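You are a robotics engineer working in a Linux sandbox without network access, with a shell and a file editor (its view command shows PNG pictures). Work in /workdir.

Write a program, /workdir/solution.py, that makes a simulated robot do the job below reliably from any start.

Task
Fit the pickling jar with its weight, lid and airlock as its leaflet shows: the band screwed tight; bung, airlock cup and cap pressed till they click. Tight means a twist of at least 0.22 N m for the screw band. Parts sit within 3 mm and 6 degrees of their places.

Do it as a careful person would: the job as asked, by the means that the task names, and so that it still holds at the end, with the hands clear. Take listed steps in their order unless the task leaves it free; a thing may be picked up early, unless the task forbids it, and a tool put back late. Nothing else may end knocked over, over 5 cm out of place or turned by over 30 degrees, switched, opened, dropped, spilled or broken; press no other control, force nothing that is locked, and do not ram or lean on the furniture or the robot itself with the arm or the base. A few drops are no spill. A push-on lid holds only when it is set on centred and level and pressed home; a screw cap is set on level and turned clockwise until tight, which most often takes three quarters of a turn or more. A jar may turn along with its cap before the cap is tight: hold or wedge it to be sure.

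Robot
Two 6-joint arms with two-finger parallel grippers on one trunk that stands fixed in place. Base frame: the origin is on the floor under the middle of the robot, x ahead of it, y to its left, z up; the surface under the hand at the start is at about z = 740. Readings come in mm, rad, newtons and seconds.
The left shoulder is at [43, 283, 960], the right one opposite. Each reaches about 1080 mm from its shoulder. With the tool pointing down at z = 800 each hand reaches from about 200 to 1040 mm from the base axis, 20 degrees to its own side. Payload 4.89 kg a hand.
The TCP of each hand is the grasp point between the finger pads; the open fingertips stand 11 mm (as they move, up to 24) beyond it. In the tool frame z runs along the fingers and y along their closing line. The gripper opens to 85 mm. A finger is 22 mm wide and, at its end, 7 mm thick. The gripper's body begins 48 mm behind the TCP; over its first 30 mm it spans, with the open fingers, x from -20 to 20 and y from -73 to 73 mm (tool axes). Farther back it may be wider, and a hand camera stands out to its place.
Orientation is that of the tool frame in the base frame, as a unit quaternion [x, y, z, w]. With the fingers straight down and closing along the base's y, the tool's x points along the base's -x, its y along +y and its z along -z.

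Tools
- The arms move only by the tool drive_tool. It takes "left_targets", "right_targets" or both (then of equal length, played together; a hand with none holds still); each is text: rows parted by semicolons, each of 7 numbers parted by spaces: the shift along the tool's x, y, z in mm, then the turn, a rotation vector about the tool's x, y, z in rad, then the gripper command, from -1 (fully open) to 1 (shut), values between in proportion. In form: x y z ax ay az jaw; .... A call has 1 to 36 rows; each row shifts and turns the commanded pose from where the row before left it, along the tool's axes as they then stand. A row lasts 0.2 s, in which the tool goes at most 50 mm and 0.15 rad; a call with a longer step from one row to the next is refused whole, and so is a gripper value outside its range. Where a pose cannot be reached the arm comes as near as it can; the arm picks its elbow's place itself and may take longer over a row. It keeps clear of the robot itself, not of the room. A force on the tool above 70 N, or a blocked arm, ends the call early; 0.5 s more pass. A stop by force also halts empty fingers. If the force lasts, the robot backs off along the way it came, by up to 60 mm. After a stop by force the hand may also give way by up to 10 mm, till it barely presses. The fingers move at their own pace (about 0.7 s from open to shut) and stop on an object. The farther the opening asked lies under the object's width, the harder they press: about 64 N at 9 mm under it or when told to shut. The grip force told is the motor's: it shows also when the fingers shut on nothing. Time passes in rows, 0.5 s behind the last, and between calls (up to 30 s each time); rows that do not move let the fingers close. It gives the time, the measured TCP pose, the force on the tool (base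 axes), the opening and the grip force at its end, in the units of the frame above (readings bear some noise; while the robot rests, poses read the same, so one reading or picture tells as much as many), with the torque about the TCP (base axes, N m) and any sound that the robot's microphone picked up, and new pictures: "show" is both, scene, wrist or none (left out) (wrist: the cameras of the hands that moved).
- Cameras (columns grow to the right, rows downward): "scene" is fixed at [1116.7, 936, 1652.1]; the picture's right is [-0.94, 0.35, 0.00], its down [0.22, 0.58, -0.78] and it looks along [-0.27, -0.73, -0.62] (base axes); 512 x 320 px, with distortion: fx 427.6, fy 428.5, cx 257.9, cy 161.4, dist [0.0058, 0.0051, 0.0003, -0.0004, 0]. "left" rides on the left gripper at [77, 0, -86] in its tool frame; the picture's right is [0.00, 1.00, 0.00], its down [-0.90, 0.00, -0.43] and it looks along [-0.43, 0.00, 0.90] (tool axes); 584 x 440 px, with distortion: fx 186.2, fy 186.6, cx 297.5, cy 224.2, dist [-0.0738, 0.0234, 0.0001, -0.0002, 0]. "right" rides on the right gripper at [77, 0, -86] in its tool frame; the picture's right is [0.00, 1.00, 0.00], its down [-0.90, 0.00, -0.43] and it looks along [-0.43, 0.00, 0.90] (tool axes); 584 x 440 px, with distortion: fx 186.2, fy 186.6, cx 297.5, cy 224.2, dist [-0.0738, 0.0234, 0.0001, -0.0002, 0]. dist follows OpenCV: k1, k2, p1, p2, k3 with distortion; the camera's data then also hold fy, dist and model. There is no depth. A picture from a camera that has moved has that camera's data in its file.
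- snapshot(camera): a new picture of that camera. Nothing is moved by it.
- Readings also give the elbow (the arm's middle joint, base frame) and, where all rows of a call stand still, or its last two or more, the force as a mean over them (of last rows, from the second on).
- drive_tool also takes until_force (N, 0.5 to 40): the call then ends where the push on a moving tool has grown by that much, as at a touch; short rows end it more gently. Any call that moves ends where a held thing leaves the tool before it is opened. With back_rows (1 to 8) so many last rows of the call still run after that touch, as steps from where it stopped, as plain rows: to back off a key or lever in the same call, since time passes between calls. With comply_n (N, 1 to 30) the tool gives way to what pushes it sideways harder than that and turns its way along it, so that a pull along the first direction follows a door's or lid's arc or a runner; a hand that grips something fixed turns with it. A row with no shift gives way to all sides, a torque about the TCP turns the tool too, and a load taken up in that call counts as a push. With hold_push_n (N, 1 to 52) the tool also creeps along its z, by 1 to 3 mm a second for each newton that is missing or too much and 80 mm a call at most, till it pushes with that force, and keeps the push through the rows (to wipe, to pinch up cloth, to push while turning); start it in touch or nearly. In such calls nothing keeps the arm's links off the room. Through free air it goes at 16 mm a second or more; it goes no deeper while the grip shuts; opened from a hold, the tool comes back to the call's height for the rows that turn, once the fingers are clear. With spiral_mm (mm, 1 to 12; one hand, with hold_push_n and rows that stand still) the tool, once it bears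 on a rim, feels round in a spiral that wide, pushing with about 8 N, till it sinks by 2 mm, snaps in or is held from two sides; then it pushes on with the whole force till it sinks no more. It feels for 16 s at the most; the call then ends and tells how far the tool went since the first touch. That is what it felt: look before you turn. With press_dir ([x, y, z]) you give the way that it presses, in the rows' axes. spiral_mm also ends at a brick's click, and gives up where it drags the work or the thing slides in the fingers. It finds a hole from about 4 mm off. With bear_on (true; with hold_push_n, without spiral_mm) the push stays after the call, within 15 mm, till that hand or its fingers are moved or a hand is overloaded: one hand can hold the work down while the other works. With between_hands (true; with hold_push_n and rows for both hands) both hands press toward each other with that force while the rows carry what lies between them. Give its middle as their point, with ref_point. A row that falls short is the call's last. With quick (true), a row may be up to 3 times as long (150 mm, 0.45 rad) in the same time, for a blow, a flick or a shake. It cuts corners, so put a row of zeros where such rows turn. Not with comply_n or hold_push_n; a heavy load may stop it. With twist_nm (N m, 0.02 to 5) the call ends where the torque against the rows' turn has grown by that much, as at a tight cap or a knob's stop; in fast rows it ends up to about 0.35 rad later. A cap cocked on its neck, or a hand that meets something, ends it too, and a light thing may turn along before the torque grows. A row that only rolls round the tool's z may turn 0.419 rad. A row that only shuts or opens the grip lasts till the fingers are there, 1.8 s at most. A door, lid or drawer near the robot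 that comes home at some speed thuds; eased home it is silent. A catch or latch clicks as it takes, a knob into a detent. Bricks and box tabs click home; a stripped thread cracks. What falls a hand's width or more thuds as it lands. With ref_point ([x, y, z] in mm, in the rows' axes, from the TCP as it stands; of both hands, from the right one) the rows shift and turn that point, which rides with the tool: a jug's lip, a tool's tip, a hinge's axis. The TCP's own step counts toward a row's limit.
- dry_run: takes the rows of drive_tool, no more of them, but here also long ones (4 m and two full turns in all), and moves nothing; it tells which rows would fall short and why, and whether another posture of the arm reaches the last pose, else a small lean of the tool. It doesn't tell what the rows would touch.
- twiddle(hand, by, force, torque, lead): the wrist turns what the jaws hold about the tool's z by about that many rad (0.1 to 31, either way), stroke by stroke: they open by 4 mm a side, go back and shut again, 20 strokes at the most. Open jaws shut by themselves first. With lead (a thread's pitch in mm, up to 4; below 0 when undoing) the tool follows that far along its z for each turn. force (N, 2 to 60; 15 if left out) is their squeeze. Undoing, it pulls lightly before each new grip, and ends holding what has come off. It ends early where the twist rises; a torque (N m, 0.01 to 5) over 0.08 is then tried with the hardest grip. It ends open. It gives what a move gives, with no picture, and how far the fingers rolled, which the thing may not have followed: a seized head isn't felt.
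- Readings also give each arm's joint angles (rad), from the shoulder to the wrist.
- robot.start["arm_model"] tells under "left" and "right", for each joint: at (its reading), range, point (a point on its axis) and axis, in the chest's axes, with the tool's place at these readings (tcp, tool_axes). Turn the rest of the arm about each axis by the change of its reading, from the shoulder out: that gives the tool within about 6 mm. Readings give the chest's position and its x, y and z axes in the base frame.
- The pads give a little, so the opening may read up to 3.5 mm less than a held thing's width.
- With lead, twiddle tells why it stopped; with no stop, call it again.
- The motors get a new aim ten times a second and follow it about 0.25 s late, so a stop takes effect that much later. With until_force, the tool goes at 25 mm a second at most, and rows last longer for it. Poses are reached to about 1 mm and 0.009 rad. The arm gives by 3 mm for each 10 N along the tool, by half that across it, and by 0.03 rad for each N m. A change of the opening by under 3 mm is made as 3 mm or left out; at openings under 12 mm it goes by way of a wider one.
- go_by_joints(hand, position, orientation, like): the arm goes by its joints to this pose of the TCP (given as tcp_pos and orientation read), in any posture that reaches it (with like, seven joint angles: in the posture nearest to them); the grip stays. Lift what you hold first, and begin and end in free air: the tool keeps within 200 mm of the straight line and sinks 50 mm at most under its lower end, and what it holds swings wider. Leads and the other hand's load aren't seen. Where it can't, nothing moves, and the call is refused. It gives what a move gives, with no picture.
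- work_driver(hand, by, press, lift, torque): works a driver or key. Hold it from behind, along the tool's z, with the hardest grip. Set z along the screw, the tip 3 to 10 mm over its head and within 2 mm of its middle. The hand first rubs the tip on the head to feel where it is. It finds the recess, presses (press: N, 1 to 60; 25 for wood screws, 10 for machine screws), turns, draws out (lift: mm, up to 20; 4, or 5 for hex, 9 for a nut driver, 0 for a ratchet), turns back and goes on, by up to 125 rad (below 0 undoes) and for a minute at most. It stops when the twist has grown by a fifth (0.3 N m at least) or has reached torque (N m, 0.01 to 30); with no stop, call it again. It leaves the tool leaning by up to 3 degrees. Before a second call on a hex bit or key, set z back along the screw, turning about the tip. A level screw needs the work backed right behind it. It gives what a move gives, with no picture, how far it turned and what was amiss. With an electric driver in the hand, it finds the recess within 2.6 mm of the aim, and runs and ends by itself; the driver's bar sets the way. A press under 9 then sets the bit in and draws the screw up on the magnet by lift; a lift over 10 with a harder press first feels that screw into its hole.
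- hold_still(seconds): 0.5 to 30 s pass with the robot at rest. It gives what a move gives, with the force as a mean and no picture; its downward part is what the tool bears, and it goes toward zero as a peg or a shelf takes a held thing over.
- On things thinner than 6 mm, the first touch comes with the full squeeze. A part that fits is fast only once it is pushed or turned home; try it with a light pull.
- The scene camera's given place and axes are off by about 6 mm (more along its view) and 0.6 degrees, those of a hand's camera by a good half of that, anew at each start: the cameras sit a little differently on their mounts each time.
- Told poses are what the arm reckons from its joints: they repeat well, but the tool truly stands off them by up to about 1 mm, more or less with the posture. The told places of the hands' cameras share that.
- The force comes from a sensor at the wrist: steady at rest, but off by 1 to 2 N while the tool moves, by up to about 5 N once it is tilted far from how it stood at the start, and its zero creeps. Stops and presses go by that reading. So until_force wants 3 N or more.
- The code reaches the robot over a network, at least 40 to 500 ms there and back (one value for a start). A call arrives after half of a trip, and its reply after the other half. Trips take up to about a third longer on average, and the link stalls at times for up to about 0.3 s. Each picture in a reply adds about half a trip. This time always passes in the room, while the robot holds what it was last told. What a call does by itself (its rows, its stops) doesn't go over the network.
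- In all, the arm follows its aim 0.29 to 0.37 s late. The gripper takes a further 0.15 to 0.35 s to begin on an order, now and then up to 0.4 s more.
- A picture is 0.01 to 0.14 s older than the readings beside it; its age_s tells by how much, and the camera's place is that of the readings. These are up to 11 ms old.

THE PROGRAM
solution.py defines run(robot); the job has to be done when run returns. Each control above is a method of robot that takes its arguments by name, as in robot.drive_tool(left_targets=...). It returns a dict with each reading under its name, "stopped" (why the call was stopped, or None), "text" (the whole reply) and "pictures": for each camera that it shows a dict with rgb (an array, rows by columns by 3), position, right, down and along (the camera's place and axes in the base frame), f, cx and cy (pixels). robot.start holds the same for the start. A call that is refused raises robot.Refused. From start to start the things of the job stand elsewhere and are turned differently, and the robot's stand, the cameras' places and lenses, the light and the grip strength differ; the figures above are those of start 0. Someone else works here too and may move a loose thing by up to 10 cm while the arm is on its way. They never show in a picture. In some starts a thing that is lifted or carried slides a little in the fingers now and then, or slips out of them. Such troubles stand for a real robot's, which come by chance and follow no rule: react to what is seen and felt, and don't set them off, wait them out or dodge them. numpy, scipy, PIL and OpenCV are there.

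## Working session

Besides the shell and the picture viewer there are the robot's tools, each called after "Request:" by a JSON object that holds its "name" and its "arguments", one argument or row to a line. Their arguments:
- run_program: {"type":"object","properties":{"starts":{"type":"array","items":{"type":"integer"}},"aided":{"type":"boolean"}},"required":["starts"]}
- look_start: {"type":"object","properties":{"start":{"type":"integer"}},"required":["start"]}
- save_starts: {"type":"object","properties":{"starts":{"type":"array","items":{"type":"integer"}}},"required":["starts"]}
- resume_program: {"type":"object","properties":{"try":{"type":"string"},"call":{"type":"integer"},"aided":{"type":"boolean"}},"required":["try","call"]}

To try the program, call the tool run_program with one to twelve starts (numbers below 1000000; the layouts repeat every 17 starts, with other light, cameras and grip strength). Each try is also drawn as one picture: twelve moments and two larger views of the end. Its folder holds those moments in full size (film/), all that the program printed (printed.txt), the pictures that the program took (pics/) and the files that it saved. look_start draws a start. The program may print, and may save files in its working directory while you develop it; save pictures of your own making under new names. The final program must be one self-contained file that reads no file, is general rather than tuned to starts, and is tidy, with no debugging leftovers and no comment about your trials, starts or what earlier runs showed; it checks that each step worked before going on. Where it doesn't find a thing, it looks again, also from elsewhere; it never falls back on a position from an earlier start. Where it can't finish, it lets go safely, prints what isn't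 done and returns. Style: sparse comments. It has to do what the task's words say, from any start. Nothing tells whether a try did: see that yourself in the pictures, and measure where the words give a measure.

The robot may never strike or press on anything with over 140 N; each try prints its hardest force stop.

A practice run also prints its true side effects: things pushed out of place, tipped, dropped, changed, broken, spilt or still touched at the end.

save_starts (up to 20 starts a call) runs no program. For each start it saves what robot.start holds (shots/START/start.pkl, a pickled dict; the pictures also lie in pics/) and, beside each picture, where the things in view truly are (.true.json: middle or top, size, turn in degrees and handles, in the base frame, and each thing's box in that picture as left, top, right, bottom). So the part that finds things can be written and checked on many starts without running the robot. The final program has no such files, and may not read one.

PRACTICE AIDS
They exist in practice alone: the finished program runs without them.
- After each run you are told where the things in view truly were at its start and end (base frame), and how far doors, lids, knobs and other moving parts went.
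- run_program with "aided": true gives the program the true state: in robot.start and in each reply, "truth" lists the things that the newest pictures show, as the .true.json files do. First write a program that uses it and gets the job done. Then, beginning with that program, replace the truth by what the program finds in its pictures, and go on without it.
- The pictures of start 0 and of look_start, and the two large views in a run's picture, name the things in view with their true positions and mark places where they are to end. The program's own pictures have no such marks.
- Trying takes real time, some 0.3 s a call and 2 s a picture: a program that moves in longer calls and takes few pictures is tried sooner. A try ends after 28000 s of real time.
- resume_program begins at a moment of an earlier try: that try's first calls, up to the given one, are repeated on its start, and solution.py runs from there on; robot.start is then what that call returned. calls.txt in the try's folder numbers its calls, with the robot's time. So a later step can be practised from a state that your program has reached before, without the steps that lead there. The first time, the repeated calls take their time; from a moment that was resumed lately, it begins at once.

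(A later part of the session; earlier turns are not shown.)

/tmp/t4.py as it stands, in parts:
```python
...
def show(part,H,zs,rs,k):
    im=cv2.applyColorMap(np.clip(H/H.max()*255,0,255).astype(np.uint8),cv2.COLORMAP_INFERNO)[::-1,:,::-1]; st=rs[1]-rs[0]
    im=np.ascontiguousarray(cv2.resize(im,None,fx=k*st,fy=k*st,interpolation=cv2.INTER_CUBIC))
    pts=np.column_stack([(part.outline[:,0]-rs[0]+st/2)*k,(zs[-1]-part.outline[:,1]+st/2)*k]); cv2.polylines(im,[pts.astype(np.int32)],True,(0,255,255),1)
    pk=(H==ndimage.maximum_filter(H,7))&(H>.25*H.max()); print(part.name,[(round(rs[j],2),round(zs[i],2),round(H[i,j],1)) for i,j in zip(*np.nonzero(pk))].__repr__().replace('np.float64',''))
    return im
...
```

Request:
{"name": "run_program", "arguments": {
  "starts": [306,308,312,313,315,316,317,318,319,320,321,322],
  "aided": true
}}

```text
start 306: the program ran to its end; ended at 791 s after 398 calls; force stops 0; side effects: none; picture: runs/016_start306/film.png
truly, at the start (base frame, mm): pickling jar middle [833.0, -32.0, 807.0], turned 142.0 degrees; pickle follower middle [839.0, -184.0, 766.0], turned -67.0 degrees; stone weight middle [732.0, -358.0, 753.0], turned 22.0 degrees; pickling lid middle [757.0, -179.0, 756.0], turned 157.0 degrees; airlock bell middle [828.0, 128.0, 766.0], turned -126.0 degrees; screw band middle [867.0, -277.0, 754.0], turned 0.0 degrees; rubber bung middle [905.0, 110.0, 756.0], turned 129.0 degrees; airlock cup middle [745.0, 214.0, 763.0], turned -10.0 degrees; airlock cap middle [991.0, 229.0, 746.0], turned -130.0 degrees; green t-shirt middle [741.0, -512.0, 772.0], its own corners (two of the hem, then the upper outer ends) [[745.0, -591.0, 741.0], [737.0, -519.0, 741.0], [839.0, -463.0, 741.0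], [664.0, -567.0, 741.0]], the middle of its top edge [763.0, -428.0, 745.0], 21% lying open; pickling leaflet middle [585.0, 43.0, 873.0], turned 96.0 degrees; jar lid tray middle [820.0, -230.0, 746.0], turned 90.0 degrees
truly, at the end (base frame, mm): pickling jar middle [832.0, -34.0, 807.0], turned 141.0 degrees; stone weight middle [833.0, -35.0, 849.0], turned 34.0 degrees; pickling lid middle [832.0, -35.0, 879.0], turned 155.0 degrees; airlock bell middle [828.0, 128.0, 766.0], turned -126.0 degrees; screw band middle [832.0, -34.0, 872.0], turned -72.0 degrees; rubber bung middle [833.0, -35.0, 890.0], turned 112.0 degrees; airlock cup middle [745.0, 214.0, 763.0], turned -10.0 degrees; airlock cap middle [991.0, 229.0, 746.0], turned -130.0 degrees; green t-shirt middle [741.0, -512.0, 772.0], its own corners (two of the hem, then the upper outer ends) [[745.0, -591.0, 741.0], [737.0, -519.0, 741.0], [839.0, -463.0, 741.0], [664.0, -567.0, 741.0]], the middle of its top edge [763.0, -428.0, 745.0], 21% lying open
no hand can get at the cup. | no hand can get at the cup. | no hand can get at the cup. | no hand can get at the cup. | no hand can get at the cup. | no hand can get at the cup. | no hand can get at the cup. | Stopped: the cup could not be fitted. Not fitted: cup, bell, cap. END 398

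start 308: the program ran to its end; ended at 927 s after 646 calls; force stops 0; side effects: none; picture: runs/016_start308/film.png
truly, at the start (base frame, mm): pickling jar middle [606.0, -75.0, 807.0], turned 173.0 degrees; pickle follower middle [693.0, -214.0, 766.0], turned 23.0 degrees; stone weight middle [685.0, -428.0, 753.0], turned -109.0 degrees; pickling lid middle [623.0, -233.0, 756.0], turned 90.0 degrees; airlock bell middle [592.0, 115.0, 766.0], turned -47.0 degrees; screw band middle [717.0, -327.0, 754.0], turned 0.0 degrees; rubber bung middle [658.0, 87.0, 756.0], turned -88.0 degrees; airlock cup middle [635.0, 179.0, 763.0], turned -1.0 degrees; airlock cap middle [754.0, 250.0, 746.0], turned 171.0 degrees; jar lid tray middle [670.0, -280.0, 746.0], turned 90.0 degrees; pickling leaflet middle [414.0, -51.0, 873.0], turned 87.0 degrees; airlock tray middle [658.0, 105.0, 751.0], turned 96.0 degrees; green t-shirt middle [591.0, -562.0, 772.0], its own corners (two of the hem, then the upper outer ends) [[595.0, -641.0, 741.0], [587.0, -569.0, 741.0], [689.0, -513.0, 741.0], [514.0, -617.0, 741.0]], the middle of its top edge [613.0, -478.0, 745.0], 21% lying open
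truly, at the end (base frame, mm): pickling jar middle [608.0, -77.0, 807.0], turned 164.0 degrees; stone weight middle [608.0, -78.0, 849.0], turned -77.0 degrees; pickling lid middle [608.0, -77.0, 879.0], turned 91.0 degrees; airlock bell middle [609.0, -76.0, 925.0], turned -57.0 degrees; screw band middle [608.0, -77.0, 872.0], turned -85.0 degrees; rubber bung middle [608.0, -77.0, 890.0], turned -100.0 degrees; airlock cup middle [608.0, -77.0, 916.0], turned -65.0 degrees; airlock cap middle [608.0, -77.0, 948.0], turned 141.0 degrees; green t-shirt middle [591.0, -562.0, 772.0], its own corners (two of the hem, then the upper outer ends) [[595.0, -641.0, 741.0], [587.0, -569.0, 741.0], [689.0, -513.0, 741.0], [514.0, -617.0, 741.0]], the middle of its top edge [613.0, -478.0, 745.0], 21% lying open; jar lid tray middle [670.0, -280.0, 746.0], turned 90.0 degrees
the follower is not where it was. | the cup does not go in. | The jar is fitted. END 646

start 312: the program ran to its end; ended at 1299 s after 790 calls; force stops 0; side effects: none; picture: runs/016_start312/film.png
truly, at the start (base frame, mm): pickling jar middle [651.0, -41.0, 807.0], turned 64.0 degrees; pickle follower middle [789.0, -157.0, 766.0], turned 9.0 degrees; stone weight middle [693.0, -246.0, 759.0], turned 90.0 degrees; pickling lid middle [673.0, -183.0, 756.0], turned 90.0 degrees; airlock bell middle [674.0, 152.0, 766.0], turned -53.0 degrees; screw band middle [767.0, -277.0, 754.0], turned 0.0 degrees; rubber bung middle [735.0, 160.0, 756.0], turned -15.0 degrees; airlock cup middle [628.0, 234.0, 779.0], turned 48.0 degrees; airlock cap middle [796.0, 204.0, 752.0], turned 17.0 degrees; jar lid tray middle [720.0, -230.0, 746.0], turned 90.0 degrees; green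 t-shirt middle [641.0, -512.0, 772.0], its own corners (two of the hem, then the upper outer ends) [[645.0, -591.0, 741.0], [637.0, -519.0, 741.0], [739.0, -463.0, 741.0], [564.0, -567.0, 741.0]], the middle of its top edge [663.0, -428.0, 745.0], 21% lying open; airlock tray middle [723.0, 169.0, 751.0], turned 94.0 degrees; pickling leaflet middle [464.0, -67.0, 873.0], turned 90.0 degrees
truly, at the end (base frame, mm): pickling jar middle [651.0, -39.0, 807.0], turned 61.0 degrees; pickle follower middle [651.0, -40.0, 852.0], turned 1.0 degrees; stone weight middle [652.0, -40.0, 849.0], turned 110.0 degrees; pickling lid middle [651.0, -39.0, 879.0], turned 95.0 degrees; airlock bell middle [651.0, -38.0, 925.0], turned -67.0 degrees; screw band middle [651.0, -39.0, 872.0], turned -82.0 degrees; rubber bung middle [651.0, -39.0, 890.0], turned -55.0 degrees; airlock cup middle [651.0, -39.0, 916.0], turned 27.0 degrees; airlock cap middle [651.0, -39.0, 948.0], turned -2.0 degrees; green t-shirt middle [641.0, -512.0, 772.0], its own corners (two of the hem, then the upper outer ends) [[645.0, -591.0, 741.0], [637.0, -519.0, 741.0], [739.0, -463.0, 741.0], [564.0, -567.0, 741.0]], the middle of its top edge [663.0, -428.0, 745.0], 21% lying open
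the follower left the fingers. | the follower is not in sight. | the follower is not in sight. | the lid is not where it was. | no hand can get at the lid. | no hand can get at the lid. | the bung does not go in. | the bung left the fingers. | the bung is not fast. | the bung is not fast. | The jar is fitted. END 790

start 313: the program ran to its end; ended at 800 s after 440 calls; force stops 0; side effects: none; picture: runs/016_start313/film.png
truly, at the start (base frame, mm): pickling jar middle [824.0, 8.0, 807.0], turned 72.0 degrees; pickle follower middle [867.0, -133.0, 766.0], turned 90.0 degrees; stone weight middle [722.0, -333.0, 753.0], turned 1.0 degrees; pickling lid middle [773.0, -133.0, 756.0], turned 90.0 degrees; airlock bell middle [754.0, 253.0, 766.0], turned -122.0 degrees; screw band middle [797.0, -216.0, 754.0], turned -144.0 degrees; rubber bung middle [928.0, 199.0, 750.0], turned -59.0 degrees; airlock cup middle [861.0, 185.0, 779.0], turned -1.0 degrees; airlock cap middle [1080.0, 251.0, 746.0], turned -18.0 degrees; green t-shirt middle [741.0, -462.0, 772.0], its own corners (two of the hem, then the upper outer ends) [[745.0, -541.0, 741.0], [737.0, -469.0, 741.0], [839.0, -413.0, 741.0], [664.0, -517.0, 741.0]], the middle of its top edge [763.0, -378.0, 745.0], 21% lying open; pickling leaflet middle [576.0, -61.0, 873.0], turned 84.0 degrees; jar lid tray middle [820.0, -180.0, 746.0], turned 90.0 degrees; airlock tray middle [814.0, 230.0, 751.0], turned 90.0 degrees
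truly, at the end (base frame, mm): pickling jar middle [824.0, 10.0, 807.0], turned 71.0 degrees; stone weight middle [824.0, 8.0, 849.0], turned 33.0 degrees; pickling lid middle [824.0, 10.0, 879.0], turned 98.0 degrees; airlock bell middle [823.0, 10.0, 925.0], turned -111.0 degrees; screw band middle [824.0, 10.0, 872.0], turned 139.0 degrees; rubber bung middle [824.0, 10.0, 890.0], turned -77.0 degrees; airlock cup middle [824.0, 10.0, 916.0], turned -12.0 degrees; airlock cap middle [824.0, 10.0, 948.0], turned -49.0 degrees; green t-shirt middle [741.0, -462.0, 772.0], its own corners (two of the hem, then the upper outer ends) [[745.0, -541.0, 741.0], [737.0, -469.0, 741.0], [839.0, -413.0, 741.0], [664.0, -517.0, 741.0]], the middle of its top edge [763.0, -378.0, 745.0], 21% lying open
The jar is fitted. END 440

start 315: the program ran to its end; ended at 855 s after 470 calls; force stops 0; side effects: none; picture: runs/016_start315/film.png
truly, at the start (base frame, mm): pickling jar middle [830.0, 107.0, 807.0], turned 180.0 degrees; pickle follower middle [867.0, -83.0, 766.0], turned 90.0 degrees; stone weight middle [774.0, -271.0, 753.0], turned -136.0 degrees; pickling lid middle [773.0, -83.0, 756.0], turned 90.0 degrees; airlock bell middle [841.0, 227.0, 766.0], turned -108.0 degrees; screw band middle [800.0, -168.0, 754.0], turned -55.0 degrees; rubber bung middle [907.0, 252.0, 756.0], turned -80.0 degrees; airlock cup middle [679.0, 240.0, 757.0], turned -179.0 degrees; airlock cap middle [865.0, 429.0, 746.0], turned 35.0 degrees; pickling leaflet middle [570.0, 159.0, 873.0], turned 91.0 degrees; jar lid tray middle [820.0, -130.0, 746.0], turned 90.0 degrees
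truly, at the end (base frame, mm): pickling jar middle [833.0, 106.0, 807.0], turned 177.0 degrees; stone weight middle [833.0, 106.0, 849.0], turned 161.0 degrees; pickling lid middle [833.0, 107.0, 879.0], turned 96.0 degrees; airlock bell middle [831.0, 104.0, 925.0], turned -109.0 degrees; screw band middle [833.0, 106.0, 872.0], turned -27.0 degrees; rubber bung middle [833.0, 106.0, 890.0], turned -88.0 degrees; airlock cup middle [833.0, 106.0, 916.0], turned 78.0 degrees; airlock cap middle [833.0, 106.0, 948.0], turned 15.0 degrees; green t-shirt middle [741.0, -412.0, 772.0], its own corners (two of the hem, then the upper outer ends) [[745.0, -491.0, 741.0], [737.0, -419.0, 741.0], [839.0, -363.0, 741.0], [664.0, -467.0, 741.0]], the middle of its top edge [763.0, -328.0, 745.0], 21% lying open
The jar is fitted. END 470

start 316: the program ran to its end; ended at 810 s after 490 calls; force stops 0; side effects: none; picture: runs/016_start316/film.png
truly, at the start (base frame, mm): pickling jar middle [762.0, -29.0, 807.0], turned 154.0 degrees; pickle follower middle [798.0, -183.0, 766.0], turned -61.0 degrees; stone weight middle [733.0, -292.0, 759.0], turned 175.0 degrees; pickling lid middle [723.0, -183.0, 756.0], turned 90.0 degrees; airlock bell middle [738.0, 182.0, 766.0], turned -98.0 degrees; screw band middle [817.0, -277.0, 754.0], turned 0.0 degrees; rubber bung middle [690.0, 220.0, 756.0], turned 36.0 degrees; airlock cup middle [895.0, 166.0, 757.0], turned -4.0 degrees; airlock cap middle [810.0, 203.0, 752.0], turned -34.0 degrees; pickling leaflet middle [534.0, 17.0, 873.0], turned 90.0 degrees; airlock tray middle [770.0, 185.0, 751.0], turned 89.0 degrees; jar lid tray middle [770.0, -230.0, 746.0], turned 90.0 degrees
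truly, at the end (base frame, mm): pickling jar middle [763.0, -30.0, 807.0], turned 155.0 degrees; pickle follower middle [764.0, -29.0, 852.0], turned -50.0 degrees; stone weight middle [764.0, -28.0, 849.0], turned -164.0 degrees; pickling lid middle [764.0, -30.0, 879.0], turned 109.0 degrees; airlock bell middle [738.0, 182.0, 766.0], turned -98.0 degrees; screw band middle [763.0, -30.0, 872.0], turned -77.0 degrees; rubber bung middle [763.0, -30.0, 891.0], turned 14.0 degrees; airlock cup middle [895.0, 166.0, 757.0], turned -4.0 degrees; airlock cap middle [810.0, 203.0, 752.0], turned -34.0 degrees; green t-shirt middle [691.0, -512.0, 772.0], its own corners (two of the hem, then the upper outer ends) [[695.0, -591.0, 741.0], [687.0, -519.0, 741.0], [789.0, -463.0, 741.0], [614.0, -567.0, 741.0]], the middle of its top edge [713.0, -428.0, 745.0], 21% lying open
the lid is not where it was. | the fingers met something at the cup. | the fingers met something at the cup. | the fingers met something at the cup. | the fingers met something at the cup. | the fingers met something at the cup. | the fingers met something at the cup. | the fingers met something at the cup. | Stopped: the cup could not be fitted. Not fitted: cup, bell, cap. END 490

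start 317: the program ran to its end; ended at 1026 s after 556 calls; force stops 0; side effects: none; picture: runs/016_start317/film.png
truly, at the start (base frame, mm): pickling jar middle [740.0, -27.0, 807.0], turned 68.0 degrees; pickle follower middle [817.0, -183.0, 766.0], turned 90.0 degrees; stone weight middle [762.0, -274.0, 759.0], turned 167.0 degrees; pickling lid middle [723.0, -183.0, 756.0], turned 90.0 degrees; airlock bell middle [659.0, 278.0, 760.0], turned -89.0 degrees; screw band middle [704.0, -362.0, 748.0], turned 1.0 degrees; rubber bung middle [813.0, 155.0, 756.0], turned 69.0 degrees; airlock cup middle [697.0, 118.0, 763.0], turned -88.0 degrees; airlock cap middle [947.0, 215.0, 746.0], turned -107.0 degrees; pickling leaflet middle [534.0, -131.0, 873.0], turned 90.0 degrees; airlock tray middle [770.0, 170.0, 751.0], turned 90.0 degrees; jar lid tray middle [770.0, -230.0, 746.0], turned 90.0 degrees
truly, at the end (base frame, mm): pickling jar middle [742.0, -29.0, 807.0], turned 56.0 degrees; pickle follower middle [741.0, -28.0, 852.0], turned 85.0 degrees; stone weight middle [742.0, -28.0, 849.0], turned 177.0 degrees; pickling lid middle [742.0, -29.0, 879.0], turned 86.0 degrees; airlock bell middle [741.0, -31.0, 925.0], turned -106.0 degrees; screw band middle [742.0, -29.0, 872.0], turned -68.0 degrees; rubber bung middle [742.0, -29.0, 890.0], turned 50.0 degrees; airlock cup middle [742.0, -29.0, 916.0], turned 128.0 degrees; airlock cap middle [742.0, -29.0, 948.0], turned -127.0 degrees; green t-shirt middle [691.0, -512.0, 772.0], its own corners (two of the hem, then the upper outer ends) [[695.0, -591.0, 741.0], [687.0, -519.0, 741.0], [789.0, -463.0, 741.0], [614.0, -567.0, 741.0]], the middle of its top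 edge [713.0, -428.0, 745.0], 21% lying open
the bung is not where it was. | The jar is fitted. END 556

start 318: the program ran to its end; ended at 1500 s after 1006 calls; force stops 0; side effects: pj cap is still touched; picture: runs/016_start318/film.png
truly, at the start (base frame, mm): pickling jar middle [707.0, -44.0, 807.0], turned 70.0 degrees; pickle follower middle [817.0, -183.0, 766.0], turned 90.0 degrees; stone weight middle [741.0, -249.0, 759.0], turned -78.0 degrees; pickling lid middle [723.0, -183.0, 756.0], turned 90.0 degrees; airlock bell middle [705.0, 193.0, 766.0], turned 86.0 degrees; screw band middle [817.0, -277.0, 754.0], turned 0.0 degrees; rubber bung middle [841.0, 93.0, 756.0], turned -145.0 degrees; airlock cup middle [640.0, 61.0, 757.0], turned -152.0 degrees; airlock cap middle [861.0, 309.0, 746.0], turned 109.0 degrees; pickling leaflet middle [511.0, -66.0, 873.0], turned 89.0 degrees; airlock tray middle [770.0, 170.0, 751.0], turned 90.0 degrees; jar lid tray middle [770.0, -230.0, 746.0], turned 90.0 degrees
truly, at the end (base frame, mm): pickling jar middle [709.0, -43.0, 807.0], turned 67.0 degrees; pickle follower middle [710.0, -43.0, 852.0], turned 96.0 degrees; stone weight middle [710.0, -42.0, 849.0], turned -60.0 degrees; pickling lid middle [710.0, -43.0, 879.0], turned 91.0 degrees; airlock bell middle [711.0, -45.0, 925.0], turned 55.0 degrees; screw band middle [709.0, -43.0, 872.0], turned -73.0 degrees; rubber bung middle [709.0, -43.0, 890.0], turned -162.0 degrees; airlock cup middle [709.0, -43.0, 916.0], turned -134.0 degrees; airlock cap middle [662.0, -98.0, 973.0], turned 54.0 degrees; pickling leaflet middle [511.0, -66.0, 873.0], turned 89.0 degrees; jar lid tray middle [770.0, -230.0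, 746.0], turned 90.0 degrees; green t-shirt middle [691.0, -512.0, 772.0], its own corners (two of the hem, then the upper outer ends) [[695.0, -591.0, 741.0], [687.0, -519.0, 741.0], [789.0, -463.0, 741.0], [614.0, -567.0, 741.0]], the middle of its top edge [713.0, -428.0, 745.0], 21% lying open; airlock tray middle [770.0, 170.0, 751.0], turned 90.0 degrees
the cup sits badly in the fingers. | the cap has slid in the fingers. | the cap left the fingers. | the cap does not go in. | the cap does not go in. | the cap does not go in. | the cap does not go in. CAPPED 1007

start 319: the program ran to its end; ended at 1139 s after 625 calls; force stops 0; side effects: none; picture: runs/016_start319/film.png
truly, at the start (base frame, mm): pickling jar middle [742.0, -3.0, 807.0], turned -179.0 degrees; pickle follower middle [794.0, -109.0, 766.0], turned -13.0 degrees; stone weight middle [662.0, -313.0, 753.0], turned 126.0 degrees; pickling lid middle [723.0, -133.0, 756.0], turned 90.0 degrees; airlock bell middle [733.0, 188.0, 766.0], turned -145.0 degrees; screw band middle [817.0, -227.0, 754.0], turned 0.0 degrees; rubber bung middle [726.0, 235.0, 756.0], turned -97.0 degrees; airlock cup middle [700.0, 287.0, 763.0], turned 118.0 degrees; airlock cap middle [824.0, 373.0, 746.0], turned -97.0 degrees; pickling leaflet middle [513.0, 24.0, 873.0], turned 90.0 degrees; jar lid tray middle [770.0, -180.0, 746.0], turned 90.0 degrees
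truly, at the end (base frame, mm): pickling jar middle [742.0, -3.0, 807.0], turned 178.0 degrees; pickle follower middle [742.0, -3.0, 852.0], turned -3.0 degrees; stone weight middle [742.0, -2.0, 849.0], turned 150.0 degrees; pickling lid middle [742.0, -3.0, 879.0], turned 96.0 degrees; airlock bell middle [744.0, -3.0, 925.0], turned -158.0 degrees; screw band middle [742.0, -3.0, 872.0], turned -78.0 degrees; rubber bung middle [742.0, -3.0, 890.0], turned -118.0 degrees; airlock cup middle [742.0, -3.0, 916.0], turned 123.0 degrees; airlock cap middle [742.0, -3.0, 948.0], turned -126.0 degrees; green t-shirt middle [691.0, -462.0, 772.0], its own corners (two of the hem, then the upper outer ends) [[695.0, -541.0, 741.0], [687.0, -469.0, 741.0], [789.0, -413.0, 741.0], [614.0, -517.0, 741.0]], the middle of its top edge [713.0, -378.0, 745.0], 21% lying open
the fingers met something at the cup. | the fingers met something at the cup. | the fingers met something at the cup. | the cup sits badly in the fingers. | the cup sits badly in the fingers. | the cup sits badly in the fingers. | The jar is fitted. END 625

start 320: the program ran to its end; ended at 1074 s after 536 calls; force stops 0; side effects: none; picture: runs/016_start320/film.png
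truly, at the start (base frame, mm): pickling jar middle [841.0, -21.0, 807.0], turned 131.0 degrees; pickle follower middle [867.0, -181.0, 766.0], turned 92.0 degrees; stone weight middle [755.0, -304.0, 759.0], turned -177.0 degrees; pickling lid middle [773.0, -184.0, 756.0], turned 92.0 degrees; airlock bell middle [751.0, 172.0, 766.0], turned 89.0 degrees; screw band middle [866.0, -255.0, 754.0], turned 77.0 degrees; rubber bung middle [856.0, 91.0, 756.0], turned -123.0 degrees; airlock cup middle [812.0, 244.0, 763.0], turned 1.0 degrees; airlock cap middle [1011.0, 192.0, 746.0], turned -33.0 degrees; pickling leaflet middle [566.0, -3.0, 873.0], turned 92.0 degrees; airlock tray middle [820.0, 170.0, 751.0], turned 90.0 degrees
truly, at the end (base frame, mm): pickling jar middle [842.0, -19.0, 807.0], turned 128.0 degrees; stone weight middle [842.0, -19.0, 849.0], turned -163.0 degrees; pickling lid middle [842.0, -18.0, 879.0], turned 98.0 degrees; airlock bell middle [842.0, -16.0, 925.0], turned 37.0 degrees; screw band middle [842.0, -19.0, 872.0], turned 8.0 degrees; rubber bung middle [842.0, -18.0, 891.0], turned -103.0 degrees; airlock cup middle [842.0, -18.0, 916.0], turned -11.0 degrees; airlock cap middle [842.0, -18.0, 948.0], turned -53.0 degrees; green t-shirt middle [741.0, -512.0, 772.0], its own corners (two of the hem, then the upper outer ends) [[745.0, -591.0, 741.0], [737.0, -519.0, 741.0], [839.0, -463.0, 741.0], [664.0, -567.0, 741.0]], the middle of its top edge [763.0, -428.0, 745.0], 21% lying open
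no hand can get at the lid. | no hand can get at the lid. | no hand can get at the lid. | The jar is fitted. END 536

start 321: the program ran to its end; ended at 806 s after 474 calls; force stops 0; side effects: none; picture: runs/016_start321/film.png
truly, at the start (base frame, mm): pickling jar middle [684.0, 64.0, 807.0], turned -164.0 degrees; pickle follower middle [767.0, -83.0, 766.0], turned 90.0 degrees; stone weight middle [629.0, -275.0, 753.0], turned -30.0 degrees; pickling lid middle [673.0, -83.0, 756.0], turned 90.0 degrees; airlock bell middle [699.0, 236.0, 766.0], turned 44.0 degrees; screw band middle [658.0, -179.0, 754.0], turned 17.0 degrees; rubber bung middle [767.0, 223.0, 756.0], turned 0.0 degrees; airlock cup middle [682.0, 288.0, 763.0], turned -153.0 degrees; airlock cap middle [759.0, 286.0, 752.0], turned 52.0 degrees; airlock tray middle [720.0, 270.0, 751.0], turned 90.0 degrees; pickling leaflet middle [486.0, 88.0, 873.0], turned 89.0 degrees; jar lid tray middle [720.0, -130.0, 746.0], turned 90.0 degrees
truly, at the end (base frame, mm): pickling jar middle [685.0, 64.0, 807.0], turned -169.0 degrees; pickle follower middle [685.0, 64.0, 852.0], turned 93.0 degrees; stone weight middle [685.0, 64.0, 849.0], turned -3.0 degrees; pickling lid middle [685.0, 63.0, 879.0], turned 95.0 degrees; airlock bell middle [686.0, 63.0, 925.0], turned 32.0 degrees; screw band middle [685.0, 64.0, 872.0], turned -63.0 degrees; rubber bung middle [685.0, 63.0, 890.0], turned -10.0 degrees; airlock cup middle [686.0, 63.0, 916.0], turned -76.0 degrees; airlock cap middle [686.0, 63.0, 948.0], turned 32.0 degrees; green t-shirt middle [641.0, -412.0, 772.0], its own corners (two of the hem, then the upper outer ends) [[645.0, -491.0, 741.0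], [637.0, -419.0, 741.0], [739.0, -363.0, 741.0], [564.0, -467.0, 741.0]], the middle of its top edge [663.0, -328.0, 745.0], 21% lying open
The jar is fitted. END 474

start 322: the program ran to its end; ended at 675 s after 451 calls; force stops 0; side effects: none; picture: runs/016_start322/film.png
truly, at the start (base frame, mm): pickling jar middle [715.0, -100.0, 807.0], turned 49.0 degrees; pickle follower middle [767.0, -233.0, 766.0], turned 90.0 degrees; stone weight middle [656.0, -294.0, 759.0], turned 91.0 degrees; pickling lid middle [673.0, -233.0, 756.0], turned 90.0 degrees; airlock bell middle [707.0, 104.0, 766.0], turned 76.0 degrees; screw band middle [767.0, -327.0, 754.0], turned 0.0 degrees; rubber bung middle [793.0, 31.0, 756.0], turned -175.0 degrees; airlock cup middle [639.0, 72.0, 763.0], turned -36.0 degrees; airlock cap middle [826.0, 254.0, 746.0], turned 75.0 degrees; airlock tray middle [712.0, 111.0, 751.0], turned 86.0 degrees; pickling leaflet middle [479.0, -75.0, 873.0], turned 87.0 degrees; jar lid tray middle [720.0, -280.0, 746.0], turned 90.0 degrees
truly, at the end (base frame, mm): pickling jar middle [715.0, -99.0, 807.0], turned 52.0 degrees; stone weight middle [716.0, -99.0, 849.0], turned 104.0 degrees; pickling lid middle [714.0, -99.0, 879.0], turned 98.0 degrees; airlock bell middle [714.0, -100.0, 925.0], turned 66.0 degrees; screw band middle [715.0, -99.0, 872.0], turned -76.0 degrees; rubber bung middle [714.0, -99.0, 890.0], turned 153.0 degrees; airlock cup middle [714.0, -99.0, 916.0], turned -51.0 degrees; airlock cap middle [714.0, -99.0, 948.0], turned 45.0 degrees; green t-shirt middle [641.0, -562.0, 772.0], its own corners (two of the hem, then the upper outer ends) [[645.0, -641.0, 741.0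], [637.0, -569.0, 741.0], [739.0, -513.0, 741.0], [564.0, -617.0, 741.0]], the middle of its top edge [663.0, -478.0, 745.0], 21% lying open
The jar is fitted. END 451
```

```bash
cd /workdir && cat > dev/show.sh <<'E'
#!/bin/bash
# show.sh run from-regex to-regex : compact log
awk -v a="$2" -v b="$3" '$0~a{p=1} p{print} p&&$0~b&&!($0~a){exit}' /workdir/runs/*$1/log.txt | grep -v -e 'move<travel' -e 'find_sockets' -e ' survey *$' -e 'set_opening<reach' | sed -e 's/  */ /g' -e 's/\[ /[/g' -e 's/ \]/]/g' -e 's/stopped in row.*: the/STOP/' -e 's/ q-*[0-9.]* / /' | cut -c1-140
E
chmod +x dev/show.sh; for r in 315 320 318; do echo == $r; dev/show.sh 016_start$r 'FITTED cup' 'FITTED bell' | sed -n '/held bell/,$p'; done
```

```text
== 315
P99 c389 728.0 l held bell ([841.0, 227.0, 767.0], 0, [746.0, 787.0]) 
 M confirm bell 0.72 [840.5 226.3 766.2] tilt 0 ERR [-0.5 -0.7 -0.8] 0
 c390 730.3 l move<pick<fetch [840.8 225.9 847.1] F [0.5 -0.7 0.1] T-0.03 w24.4/44 
P100 c392 732.8 l inspect cup ([833.0, 106.0, 916.0], 0, [883.0, 949.0]) 
P101 c394 736.4 l inspect cup ([833.0, 106.0, 916.0], 0, [883.0, 949.0]) 
 M measure cup 0.68 [832.7 105.5 916.2] tilt 0 ERR [-0.3 -0.5 0.2] 0
 c396 740.2 l move<set_on [832.9 105.4 1017.2] F [0.2 -0.6 0.6] T0.00 w24.0/42 
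P102 c397 740.2 l over bell ([833.0, 106.0, 982.0], 0, [961.0, 1002.0]) 
 drift 0.15 [832.9 105.6 981.3] tilt 0 ERR [-0.1 -0.4 -0.7] 0
 c398 741.8 l move<settle<set_on [831.6 105.6 1009.4] F [0.6 -0.8 0.9] T-0.01 w24.0/42 
 c399 742.9 l move<settle<set_on [833.3 105.5 1008.2] F [0.6 -1.1 1.4] T0.00 w24.0/43 
 c400 744.1 l move<settle<set_on [832.4 104.7 1009.1] F [0.1 -1. 0.6] T-0.01 w24.0/42 
 c401 745.3 l move<settle<set_on [832.8 106.1 1009.4] F [0.5 -1. 0.9] T-0.01 w24.0/42 
 c402 751.7 l shift<set_on [832.5 105.8 972.8] F [0.2 -0.9 2.1] T0.00 w24.0/42 STOP force 
 c403 753.2 l set_opening<release<set_on [832.4 105.8 972.9] F [0.1 -1.1 1.6] T0.00 w34.8/0 
 c404 754.8 l move<release<set_on [832.4 105.9 1004.2] F [0.3 -1.2 0.3] T-0.01 w34.8/0 
P103 c406 756.6 l inspect bell ([831.0, 105.0, 925.0], 0, [904.0, 945.0]) 
P104 c408 760.1 l inspect bell ([831.0, 105.0, 925.0], 0, [904.0, 945.0]) 
 M measure bell 0.45 [831.5 103.7 923.] tilt 0 ERR [0.5 -1.3 -2.] 0
FITTED bell 760.1
== 320
P115 c423 873.9 r held bell ([751.0, 172.0, 766.0], 0, [746.0, 787.0]) 
 M confirm bell 0.69 [751.1 173.1 766.2] tilt 0 ERR [0.1 1.1 0.2] 0
 c424 876.7 r move<pick<fetch [751.7 170.5 846.7] F [-0.5 0.4 0.] T0.00 w24.4/40 
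P116 c426 881.0 r inspect cup ([842.0, -18.0, 916.0], 0, [883.0, 949.0]) 
P117 c428 883.4 r inspect cup ([842.0, -18.0, 916.0], 0, [883.0, 949.0]) 
 M measure cup 0.75 [842.2 -16.8 916.2] tilt 0 ERR [0.2 1.2 0.2] 0
 c430 888.0 r move<set_on [842.4 -19.3 1017.5] F [-0.2 0.5 0.2] T0.01 w23.9/39 
P118 c431 888.0 r over bell ([842.0, -18.0, 982.0], 1, [961.0, 1003.0]) 
 drift 1.01 [842.2 -17. 981.6] tilt 0 ERR [0.2 1. -0.4] -1
 SLID 0.71 [-3.4 -0. 6.2] [842.2 -21. 974.8] tilt 5 ERR [0.2 -3. -7.2] 4
 c432 890.7 r move<settle<set_on [841.7 -11. 1014.7] F [0.5 -0.2 0.3] T0.01 w23.9/39 
 c433 892.1 r move<settle<set_on [842.1 -11.6 1015.5] F [0.1 -0.3 -0.4] T0.00 w23.9/40 
 c434 893.4 r move<settle<set_on [842. -11.6 1015.6] F [0. -0.1 -0.2] T0.01 w23.9/39 
 c435 894.7 r move<settle<set_on [842. -11.6 1015.6] F [0.1 -0.3 -0.2] T0.01 w23.9/40 
 c436 897.6 r shift<set_on [841.7 -11.8 1004.8] F [0. -0.3 0.5] T0.01 w23.9/40 STOP forc 
 c437 899.1 r move<set_on [841.7 -10.7 1014.6] F [0.3 0.3 0.2] T0.01 w23.9/40 
P119 c438 899.1 r over bell ([842.0, -13.0, 979.0], 4, [958.0, 1001.0]) 
 drift 0.14 [841.5 -16.4 972.2] tilt 0 ERR [-0.5 -3.4 -6.8] -4
 c439 901.0 r move<settle<set_on [842.4 -12.1 1016.] F [-0.2 0.4 -0.2] T0.01 w23.9/39 
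 c440 902.5 r move<settle<set_on [841.3 -12. 1015.] F [-0.1 0.1 0.] T0.00 w23.9/40 
 c441 903.8 r move<settle<set_on [841.4 -12. 1015.] F [0. 0. -0.2] T0.00 w23.9/40 
 c442 905.2 r move<settle<set_on [841.6 -10.7 1015.6] F [-0.2 -0.1 0.1] T-0.01 w23.9/40 
 c443 908.1 r shift<set_on [842.4 -10.2 1005.8] F [-0.5 -0.1 0.9] T0.01 w23.9/39 STOP forc 
 c444 909.6 r move<set_on [842.2 -12.1 1014.1] F [-0.4 0.1 0.4] T-0.01 w23.9/39 
P120 c445 909.6 r over bell ([842.0, -14.0, 978.0], 5, [957.0, 1000.0]) 
 drift 0.11 [842. -17.9 971.8] tilt 0 ERR [0. -3.9 -6.2] -5
 c446 911.7 r move<settle<set_on [842.2 -10.8 1014.8] F [-0.1 -0.1 -0.1] T0.00 w23.9/40 
 c447 913.0 r move<settle<set_on [842.2 -10.9 1014.9] F [0. 0.1 0.] T0.00 w23.9/40 
 c448 914.4 r move<settle<set_on [842.5 -12.1 1015.3] F [0.1 0.1 -0.2] T0.00 w23.9/39 
 c449 915.6 r move<settle<set_on [842.4 -12. 1015.2] F [0. 0.1 0.2] T0.00 w23.9/40 
 c450 918.6 r shift<set_on [842.4 -11.9 1004.9] F [-0.2 -0.3 0.9] T0.00 w23.9/40 STOP forc 
 c451 920.2 r move<set_on [839.9 -10.7 1022.7] F [0.2 0.2 -0.4] T0.01 w23.9/39 
P121 c452 920.2 r over bell ([840.0, -13.0, 987.0], 4, [965.0, 1009.0]) 
 drift 0.15 [839.9 -16.1 980.3] tilt 1 ERR [-0.1 -3.1 -6.7] -3
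 c453 922.1 r move<settle<set_on [839.9 -10.8 1022.6] F [0.3 0.1 -0.2] T0.00 w23.9/40 
 c454 923.5 r move<settle<set_on [841. -11.1 1015.4] F [-0.1 -0.1 0.] T0.02 w23.9/39 
 c455 924.9 r move<settle<set_on [841.2 -10.4 1015.5] F [-0.2 0. 0.3] T0.01 w23.9/39 
 c456 927.9 r shift<set_on [841.6 -9.9 1005.9] F [-0.2 -0.5 0.9] T0.01 w23.9/40 STOP forc 
 c457 929.3 r move<set_on [841.4 -11.8 1015.8] F [0.1 0.1 -0.1] T0.00 w23.9/39 
P122 c458 929.3 r over bell ([841.0, -14.0, 980.0], 4, [959.0, 1002.0]) 
 drift 0.10 [841.2 -17.3 973.4] tilt 0 ERR [0.2 -3.3 -6.6] -4
 c459 932.2 r move<settle<set_on [842.6 -12.4 1015.8] F [-0.3 -0.1 0.3] T-0.01 w23.9/39 
 c460 935.2 r shift<set_on [843.1 -11.7 1005.1] F [-0.3 -0.2 0.6] T0.01 w23.9/39 STOP forc 
 c461 936.9 r move<set_on [842.1 -11.3 1013.4] F [-0.2 0. -0.3] T0.00 w23.9/39 
P123 c462 936.9 r over bell ([842.0, -13.0, 978.0], 4, [956.0, 1000.0]) 
 drift 0.19 [841.9 -16.8 971.] tilt 0 ERR [-0.1 -3.8 -7.] -4
 c463 938.9 r move<settle<set_on [842.8 -10.4 1015.6] F [0.1 -0.2 -0.1] T0.02 w23.9/39 
 c464 940.4 r move<settle<set_on [841. -11. 1015.5] F [0.2 0.3 -0.1] T0.00 w23.9/40 
 c465 941.9 r move<settle<set_on [841. -11. 1015.5] F [0.3 0.2 -0.1] T0.00 w23.9/40 
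 c466 943.1 r move<settle<set_on [841.4 -10. 1014.4] F [0. 0.2 0.2] T0.00 w23.9/39 
 c467 945.9 r shift<set_on [842.9 -9.5 1005.6] F [0.1 0. 0.9] T0.02 w23.9/39 STOP forc 
 c468 947.5 r move<set_on [839.7 -12.4 1022.3] F [0.1 0.1 0.] T-0.01 w23.9/39 
P124 c469 947.5 r over bell ([839.0, -15.0, 987.0], 4, [965.0, 1008.0]) 
 drift 0.23 [839.5 -17.9 979.9] tilt 0 ERR [0.5 -2.9 -7.1] -4
 c470 949.5 r move<settle<set_on [841. -12.1 1015.6] F [-0.2 0.1 0.8] T0.01 w23.9/39 
 c471 951.0 r move<settle<set_on [841.1 -12.2 1015.8] F [-0.1 0.1 0.7] T0.00 w23.9/39 
 c472 953.6 r move<settle<set_on [841.3 -12.1 1015.1] F [0. 0.4 0.6] T0.00 w23.9/40 
 c473 960.5 r shift<set_on [841.7 -12. 973.9] F [0.2 -2. 0.9] T0.02 w23.9/40 STOP forc 
 c474 962.2 r set_opening<release<set_on [840.9 -11.2 974.3] F [0.1 0. 0.4] T0.01 w34.9/0 
 c475 964.0 r move<release<set_on [841.5 -11.1 1005.6] F [-0.2 -0.1 -0.4] T0.00 w34.9/0 
P125 c477 965.8 r inspect bell ([842.0, -16.0, 925.0], 0, [904.0, 945.0]) 
P126 c479 968.6 r inspect bell ([842.0, -16.0, 925.0], 0, [904.0, 945.0]) 
 M measure bell 0.88 [841.8 -15.1 922.6] tilt 0 ERR [-0.2 0.9 -2.4] 0
FITTED bell 968.6
== 318
P110 c440 676.5 r held bell ([705.0, 193.0, 767.0], 0, [746.0, 787.0]) 
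 M confirm bell 0.70 [704.8 192.5 766.2] tilt 0 ERR [-0.2 -0.5 -0.8] 0
 c441 678.5 r move<pick<fetch [706. 192.7 846.4] F [-1.1 1. -0.7] T0.00 w24.4/38 
P111 c443 681.0 r inspect cup ([709.0, -43.0, 916.0], 0, [883.0, 949.0]) 
P112 c445 683.0 r inspect cup ([709.0, -43.0, 916.0], 0, [883.0, 949.0]) 
 M measure cup 0.72 [710.2 -43.2 916.2] tilt 0 ERR [1.2 -0.2 0.2] 0
 c447 686.0 r move<set_on [710.1 -42.7 1017.6] F [-1.6 1.2 0.2] T0.02 w23.7/37 
P113 c448 686.0 r over bell ([709.0, -43.0, 987.0], 0, [967.0, 1008.0]) 
 drift 2.84 [709.8 -42.6 981.2] tilt 0 ERR [0.8 0.4 -5.8] 0
 SLID 0.79 [-3.3 0. 2.7] [714.5 -39.9 978.4] tilt 6 ERR [5.5 3.1 -8.6] 6
 c449 687.7 r move<settle<set_on [703. -48.4 1012.] F [-0.7 1.2 -0.2] T-0.01 w23.7/38 
 c450 688.8 r move<settle<set_on [702.3 -47.8 1012.1] F [-1.4 0.9 -0.3] T-0.01 w23.7/37 
 c451 691.4 r shift<set_on [702.3 -47.9 1001.1] F [-0.9 0.8 0.5] T0.00 w23.7/37 STOP forc 
 c452 692.7 r move<set_on [702.1 -48. 1019.4] F [-1.7 1.1 -1.5] T-0.03 w23.7/37 
P114 c453 692.7 r over bell ([704.0, -46.0, 989.0], 6, [967.0, 1011.0]) 
 drift 0.08 [710.2 -43.3 981.] tilt 0 ERR [6.2 2.7 -8.] -6
 c454 694.0 r move<settle<set_on [701.9 -47.9 1012.1] F [-0.9 0.8 0.3] T-0.01 w23.7/37 
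 c455 696.5 r shift<set_on [701.9 -48.1 1001.1] F [-0.5 0.7 0.9] T0.01 w23.7/37 STOP force 
 c456 697.7 r move<set_on [702.9 -48. 1019.9] F [-1.4 1.2 -0.7] T-0.03 w23.7/37 
P115 c457 697.7 r over bell ([704.0, -46.0, 990.0], 6, [967.0, 1012.0]) 
 drift 0.08 [710.6 -43.3 981.4] tilt 0 ERR [6.6 2.7 -8.6] -6
 c458 699.1 r move<settle<set_on [703.5 -48.6 1011.5] F [-1. 1.4 0.2] T-0.01 w23.7/37 
 c459 700.2 r move<settle<set_on [704.3 -47.9 1011.6] F [-1.7 1.2 0.] T-0.03 w23.7/37 
 c460 701.2 r move<settle<set_on [702.8 -47.7 1011.7] F [-1.3 0.9 -0.2] T-0.01 w23.7/37 
 c461 702.3 r move<settle<set_on [703.6 -48.1 1011.9] F [-1.6 0.9 -0.4] T-0.03 w23.7/37 
 c462 705.0 r shift<set_on [703.7 -48. 1000.] F [-0.5 1.8 0.] T-0.01 w23.7/37 STOP forc 
 c463 706.3 r move<set_on [700.7 -47.5 1019.9] F [-1.1 0.8 -0.5] T-0.01 w23.7/37 
P116 c464 706.3 r over bell ([702.0, -46.0, 990.0], 6, [968.0, 1012.0]) 
 drift 0.09 [708.4 -42.9 981.4] tilt 0 ERR [6.4 3.1 -8.6] -6
 c465 707.6 r move<settle<set_on [701.9 -47.7 1011.7] F [-1.1 1.6 0.5] T-0.02 w23.7/37 
 c466 708.6 r move<settle<set_on [701. -46.8 1011.7] F [-1.1 0.9 0.] T-0.01 w23.7/37 
 c467 709.7 r move<settle<set_on [701.2 -46.8 1011.9] F [-1.7 1.2 -0.2] T-0.02 w23.7/37 
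 c468 710.8 r move<settle<set_on [701.5 -47.7 1011.1] F [-1.3 0.6 -0.3] T-0.01 w23.7/37 
 c469 713.4 r shift<set_on [701.3 -47.7 1001.] F [-1.5 0.8 0.8] T0.00 w23.7/37 STOP forc 
 c470 714.6 r move<set_on [702.5 -49.2 1019.9] F [-1.3 1.2 -0.7] T-0.04 w23.7/37 
P117 c471 714.6 r over bell ([704.0, -48.0, 989.0], 6, [967.0, 1012.0]) 
 drift 0.08 [710.4 -44.3 981.5] tilt 0 ERR [6.4 3.7 -7.5] -6
 c472 716.0 r move<settle<set_on [702.5 -49.4 1011.6] F [-1.8 0.8 -0.2] T-0.01 w23.7/37 
 c473 718.6 r shift<set_on [702.5 -49.5 1001.] F [-1. 0.7 1.1] T0.00 w23.7/37 STOP forc 
 c474 719.8 r move<set_on [702.7 -46.5 1019.7] F [-0.9 0.7 -0.5] T-0.02 w23.7/37 
P118 c475 719.8 r over bell ([704.0, -45.0, 989.0], 6, [967.0, 1012.0]) 
 drift 0.09 [710.7 -42.1 981.2] tilt 1 ERR [6.7 2.9 -7.8] -5
 c476 721.1 r move<settle<set_on [702.9 -46.9 1011.8] F [-0.9 0.8 0.2] T-0.01 w23.7/37 
 c477 723.8 r shift<set_on [702.2 -47.2 1001.1] F [-1.3 1.7 0.2] T-0.01 w23.7/37 STOP forc 
 c478 725.1 r move<set_on [701.1 -48.5 1019.6] F [-0.8 0.9 -0.3] T-0.04 w23.7/37 
P119 c479 725.1 r over bell ([703.0, -47.0, 989.0], 5, [967.0, 1011.0]) 
 drift 0.11 [708.8 -43.9 981.1] tilt 0 ERR [5.8 3.1 -7.9] -5
 c480 726.5 r move<settle<set_on [701.2 -48.9 1011.4] F [-1. 0.9 -0.3] T-0.02 w23.7/36 
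 c481 729.2 r shift<set_on [701.6 -49. 1001.] F [-1.2 1. 1.2] T-0.01 w23.7/37 STOP forc 
 c482 730.5 r move<set_on [704.4 -47.9 1019.4] F [-1.2 1. -0.7] T-0.04 w23.7/37 
P120 c483 730.5 r over bell ([706.0, -46.0, 989.0], 6, [967.0, 1011.0]) 
 drift 0.14 [712.5 -43.2 981.] tilt 0 ERR [6.5 2.8 -8.] -6
 c484 731.8 r move<settle<set_on [704.6 -48. 1012.] F [-1.1 1.3 -0.2] T-0.02 w23.7/37 
 c485 734.7 r shift<set_on [704.5 -48.5 999.7] F [-1. 1.1 -0.4] T-0.01 w23.7/37 STOP forc 
 c486 736.1 r move<set_on [700. -46.1 1019.4] F [-0.8 1.1 -0.5] T-0.03 w23.7/37 
P121 c487 736.1 r over bell ([702.0, -45.0, 989.0], 5, [967.0, 1011.0]) 
 drift 0.11 [707.7 -41.5 980.9] tilt 0 ERR [5.7 3.5 -8.1] -5
 c488 737.5 r move<settle<set_on [700. -46.1 1012.6] F [-0.7 0.3 -0.2] T0.00 w23.7/37 
 c489 738.5 r move<settle<set_on [701. -47.1 1011.6] F [-1. 1. -0.3] T-0.02 w23.7/37 
 c490 739.6 r move<settle<set_on [699.7 -46.9 1011.2] F [-1. 1. 0.6] T-0.02 w23.7/36 
 c491 740.6 r move<settle<set_on [700.3 -46.2 1011.7] F [-1.7 0.8 0.3] T-0.01 w23.7/37 
 c492 743.2 r shift<set_on [700.5 -46.4 1001.] F [-1.2 0.6 0.7] T0.01 w23.7/37 STOP force 
 c493 744.4 r move<set_on [702.6 -50. 1019.2] F [-1.9 0.7 -0.8] T-0.04 w23.7/36 
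P122 c494 744.4 r over bell ([704.0, -48.0, 989.0], 6, [967.0, 1011.0]) 
 drift 0.15 [710.7 -45.4 980.8] tilt 0 ERR [6.7 2.6 -8.2] -6
 c495 745.8 r move<settle<set_on [703.3 -50.6 1012.] F [-1.5 1.1 -0.6] T-0.01 w23.7/36 
 c496 746.9 r move<settle<set_on [702.8 -50.2 1012.1] F [-0.9 0.3 -0.3] T-0.02 w23.7/37 
 c497 749.5 r shift<set_on [702.6 -50.2 1000.7] F [-1.2 1.1 0.9] T-0.02 w23.7/36 STOP forc 
 c498 750.7 r move<set_on [702.6 -45.5 1019.7] F [-1.1 0.9 -0.3] T-0.02 w23.7/37 
P123 c499 750.7 r over bell ([704.0, -44.0, 989.0], 6, [967.0, 1011.0]) 
 drift 0.16 [710.6 -41. 981.2] tilt 0 ERR [6.6 3. -7.8] -6
 c500 752.0 r move<settle<set_on [702.9 -45.9 1011.9] F [-1.3 0.8 0.6] T-0.02 w23.7/37 
 c501 758.4 r shift<set_on [703.2 -46. 973.6] F [0.6 1.1 0.3] T-0.01 w23.7/37 STOP forc 
 c502 759.9 r set_opening<release<set_on [702.6 -46.9 973.8] F [-1.1 0.6 -0.5] T-0.02 w35.6/0 
 c503 761.3 r move<release<set_on [702.5 -47. 1005.8] F [-1.5 0.8 -0.3] T-0.05 w35.6/0 
P124 c505 762.8 r inspect bell ([710.0, -45.0, 925.0], 1, [904.0, 945.0]) 
P125 c507 764.5 r inspect bell ([710.0, -45.0, 925.0], 1, [904.0, 945.0]) 
 M measure bell 0.84 [711. -45. 922.9] tilt 0 ERR [1. 0. -2.1] -1
FITTED bell 764.5
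```

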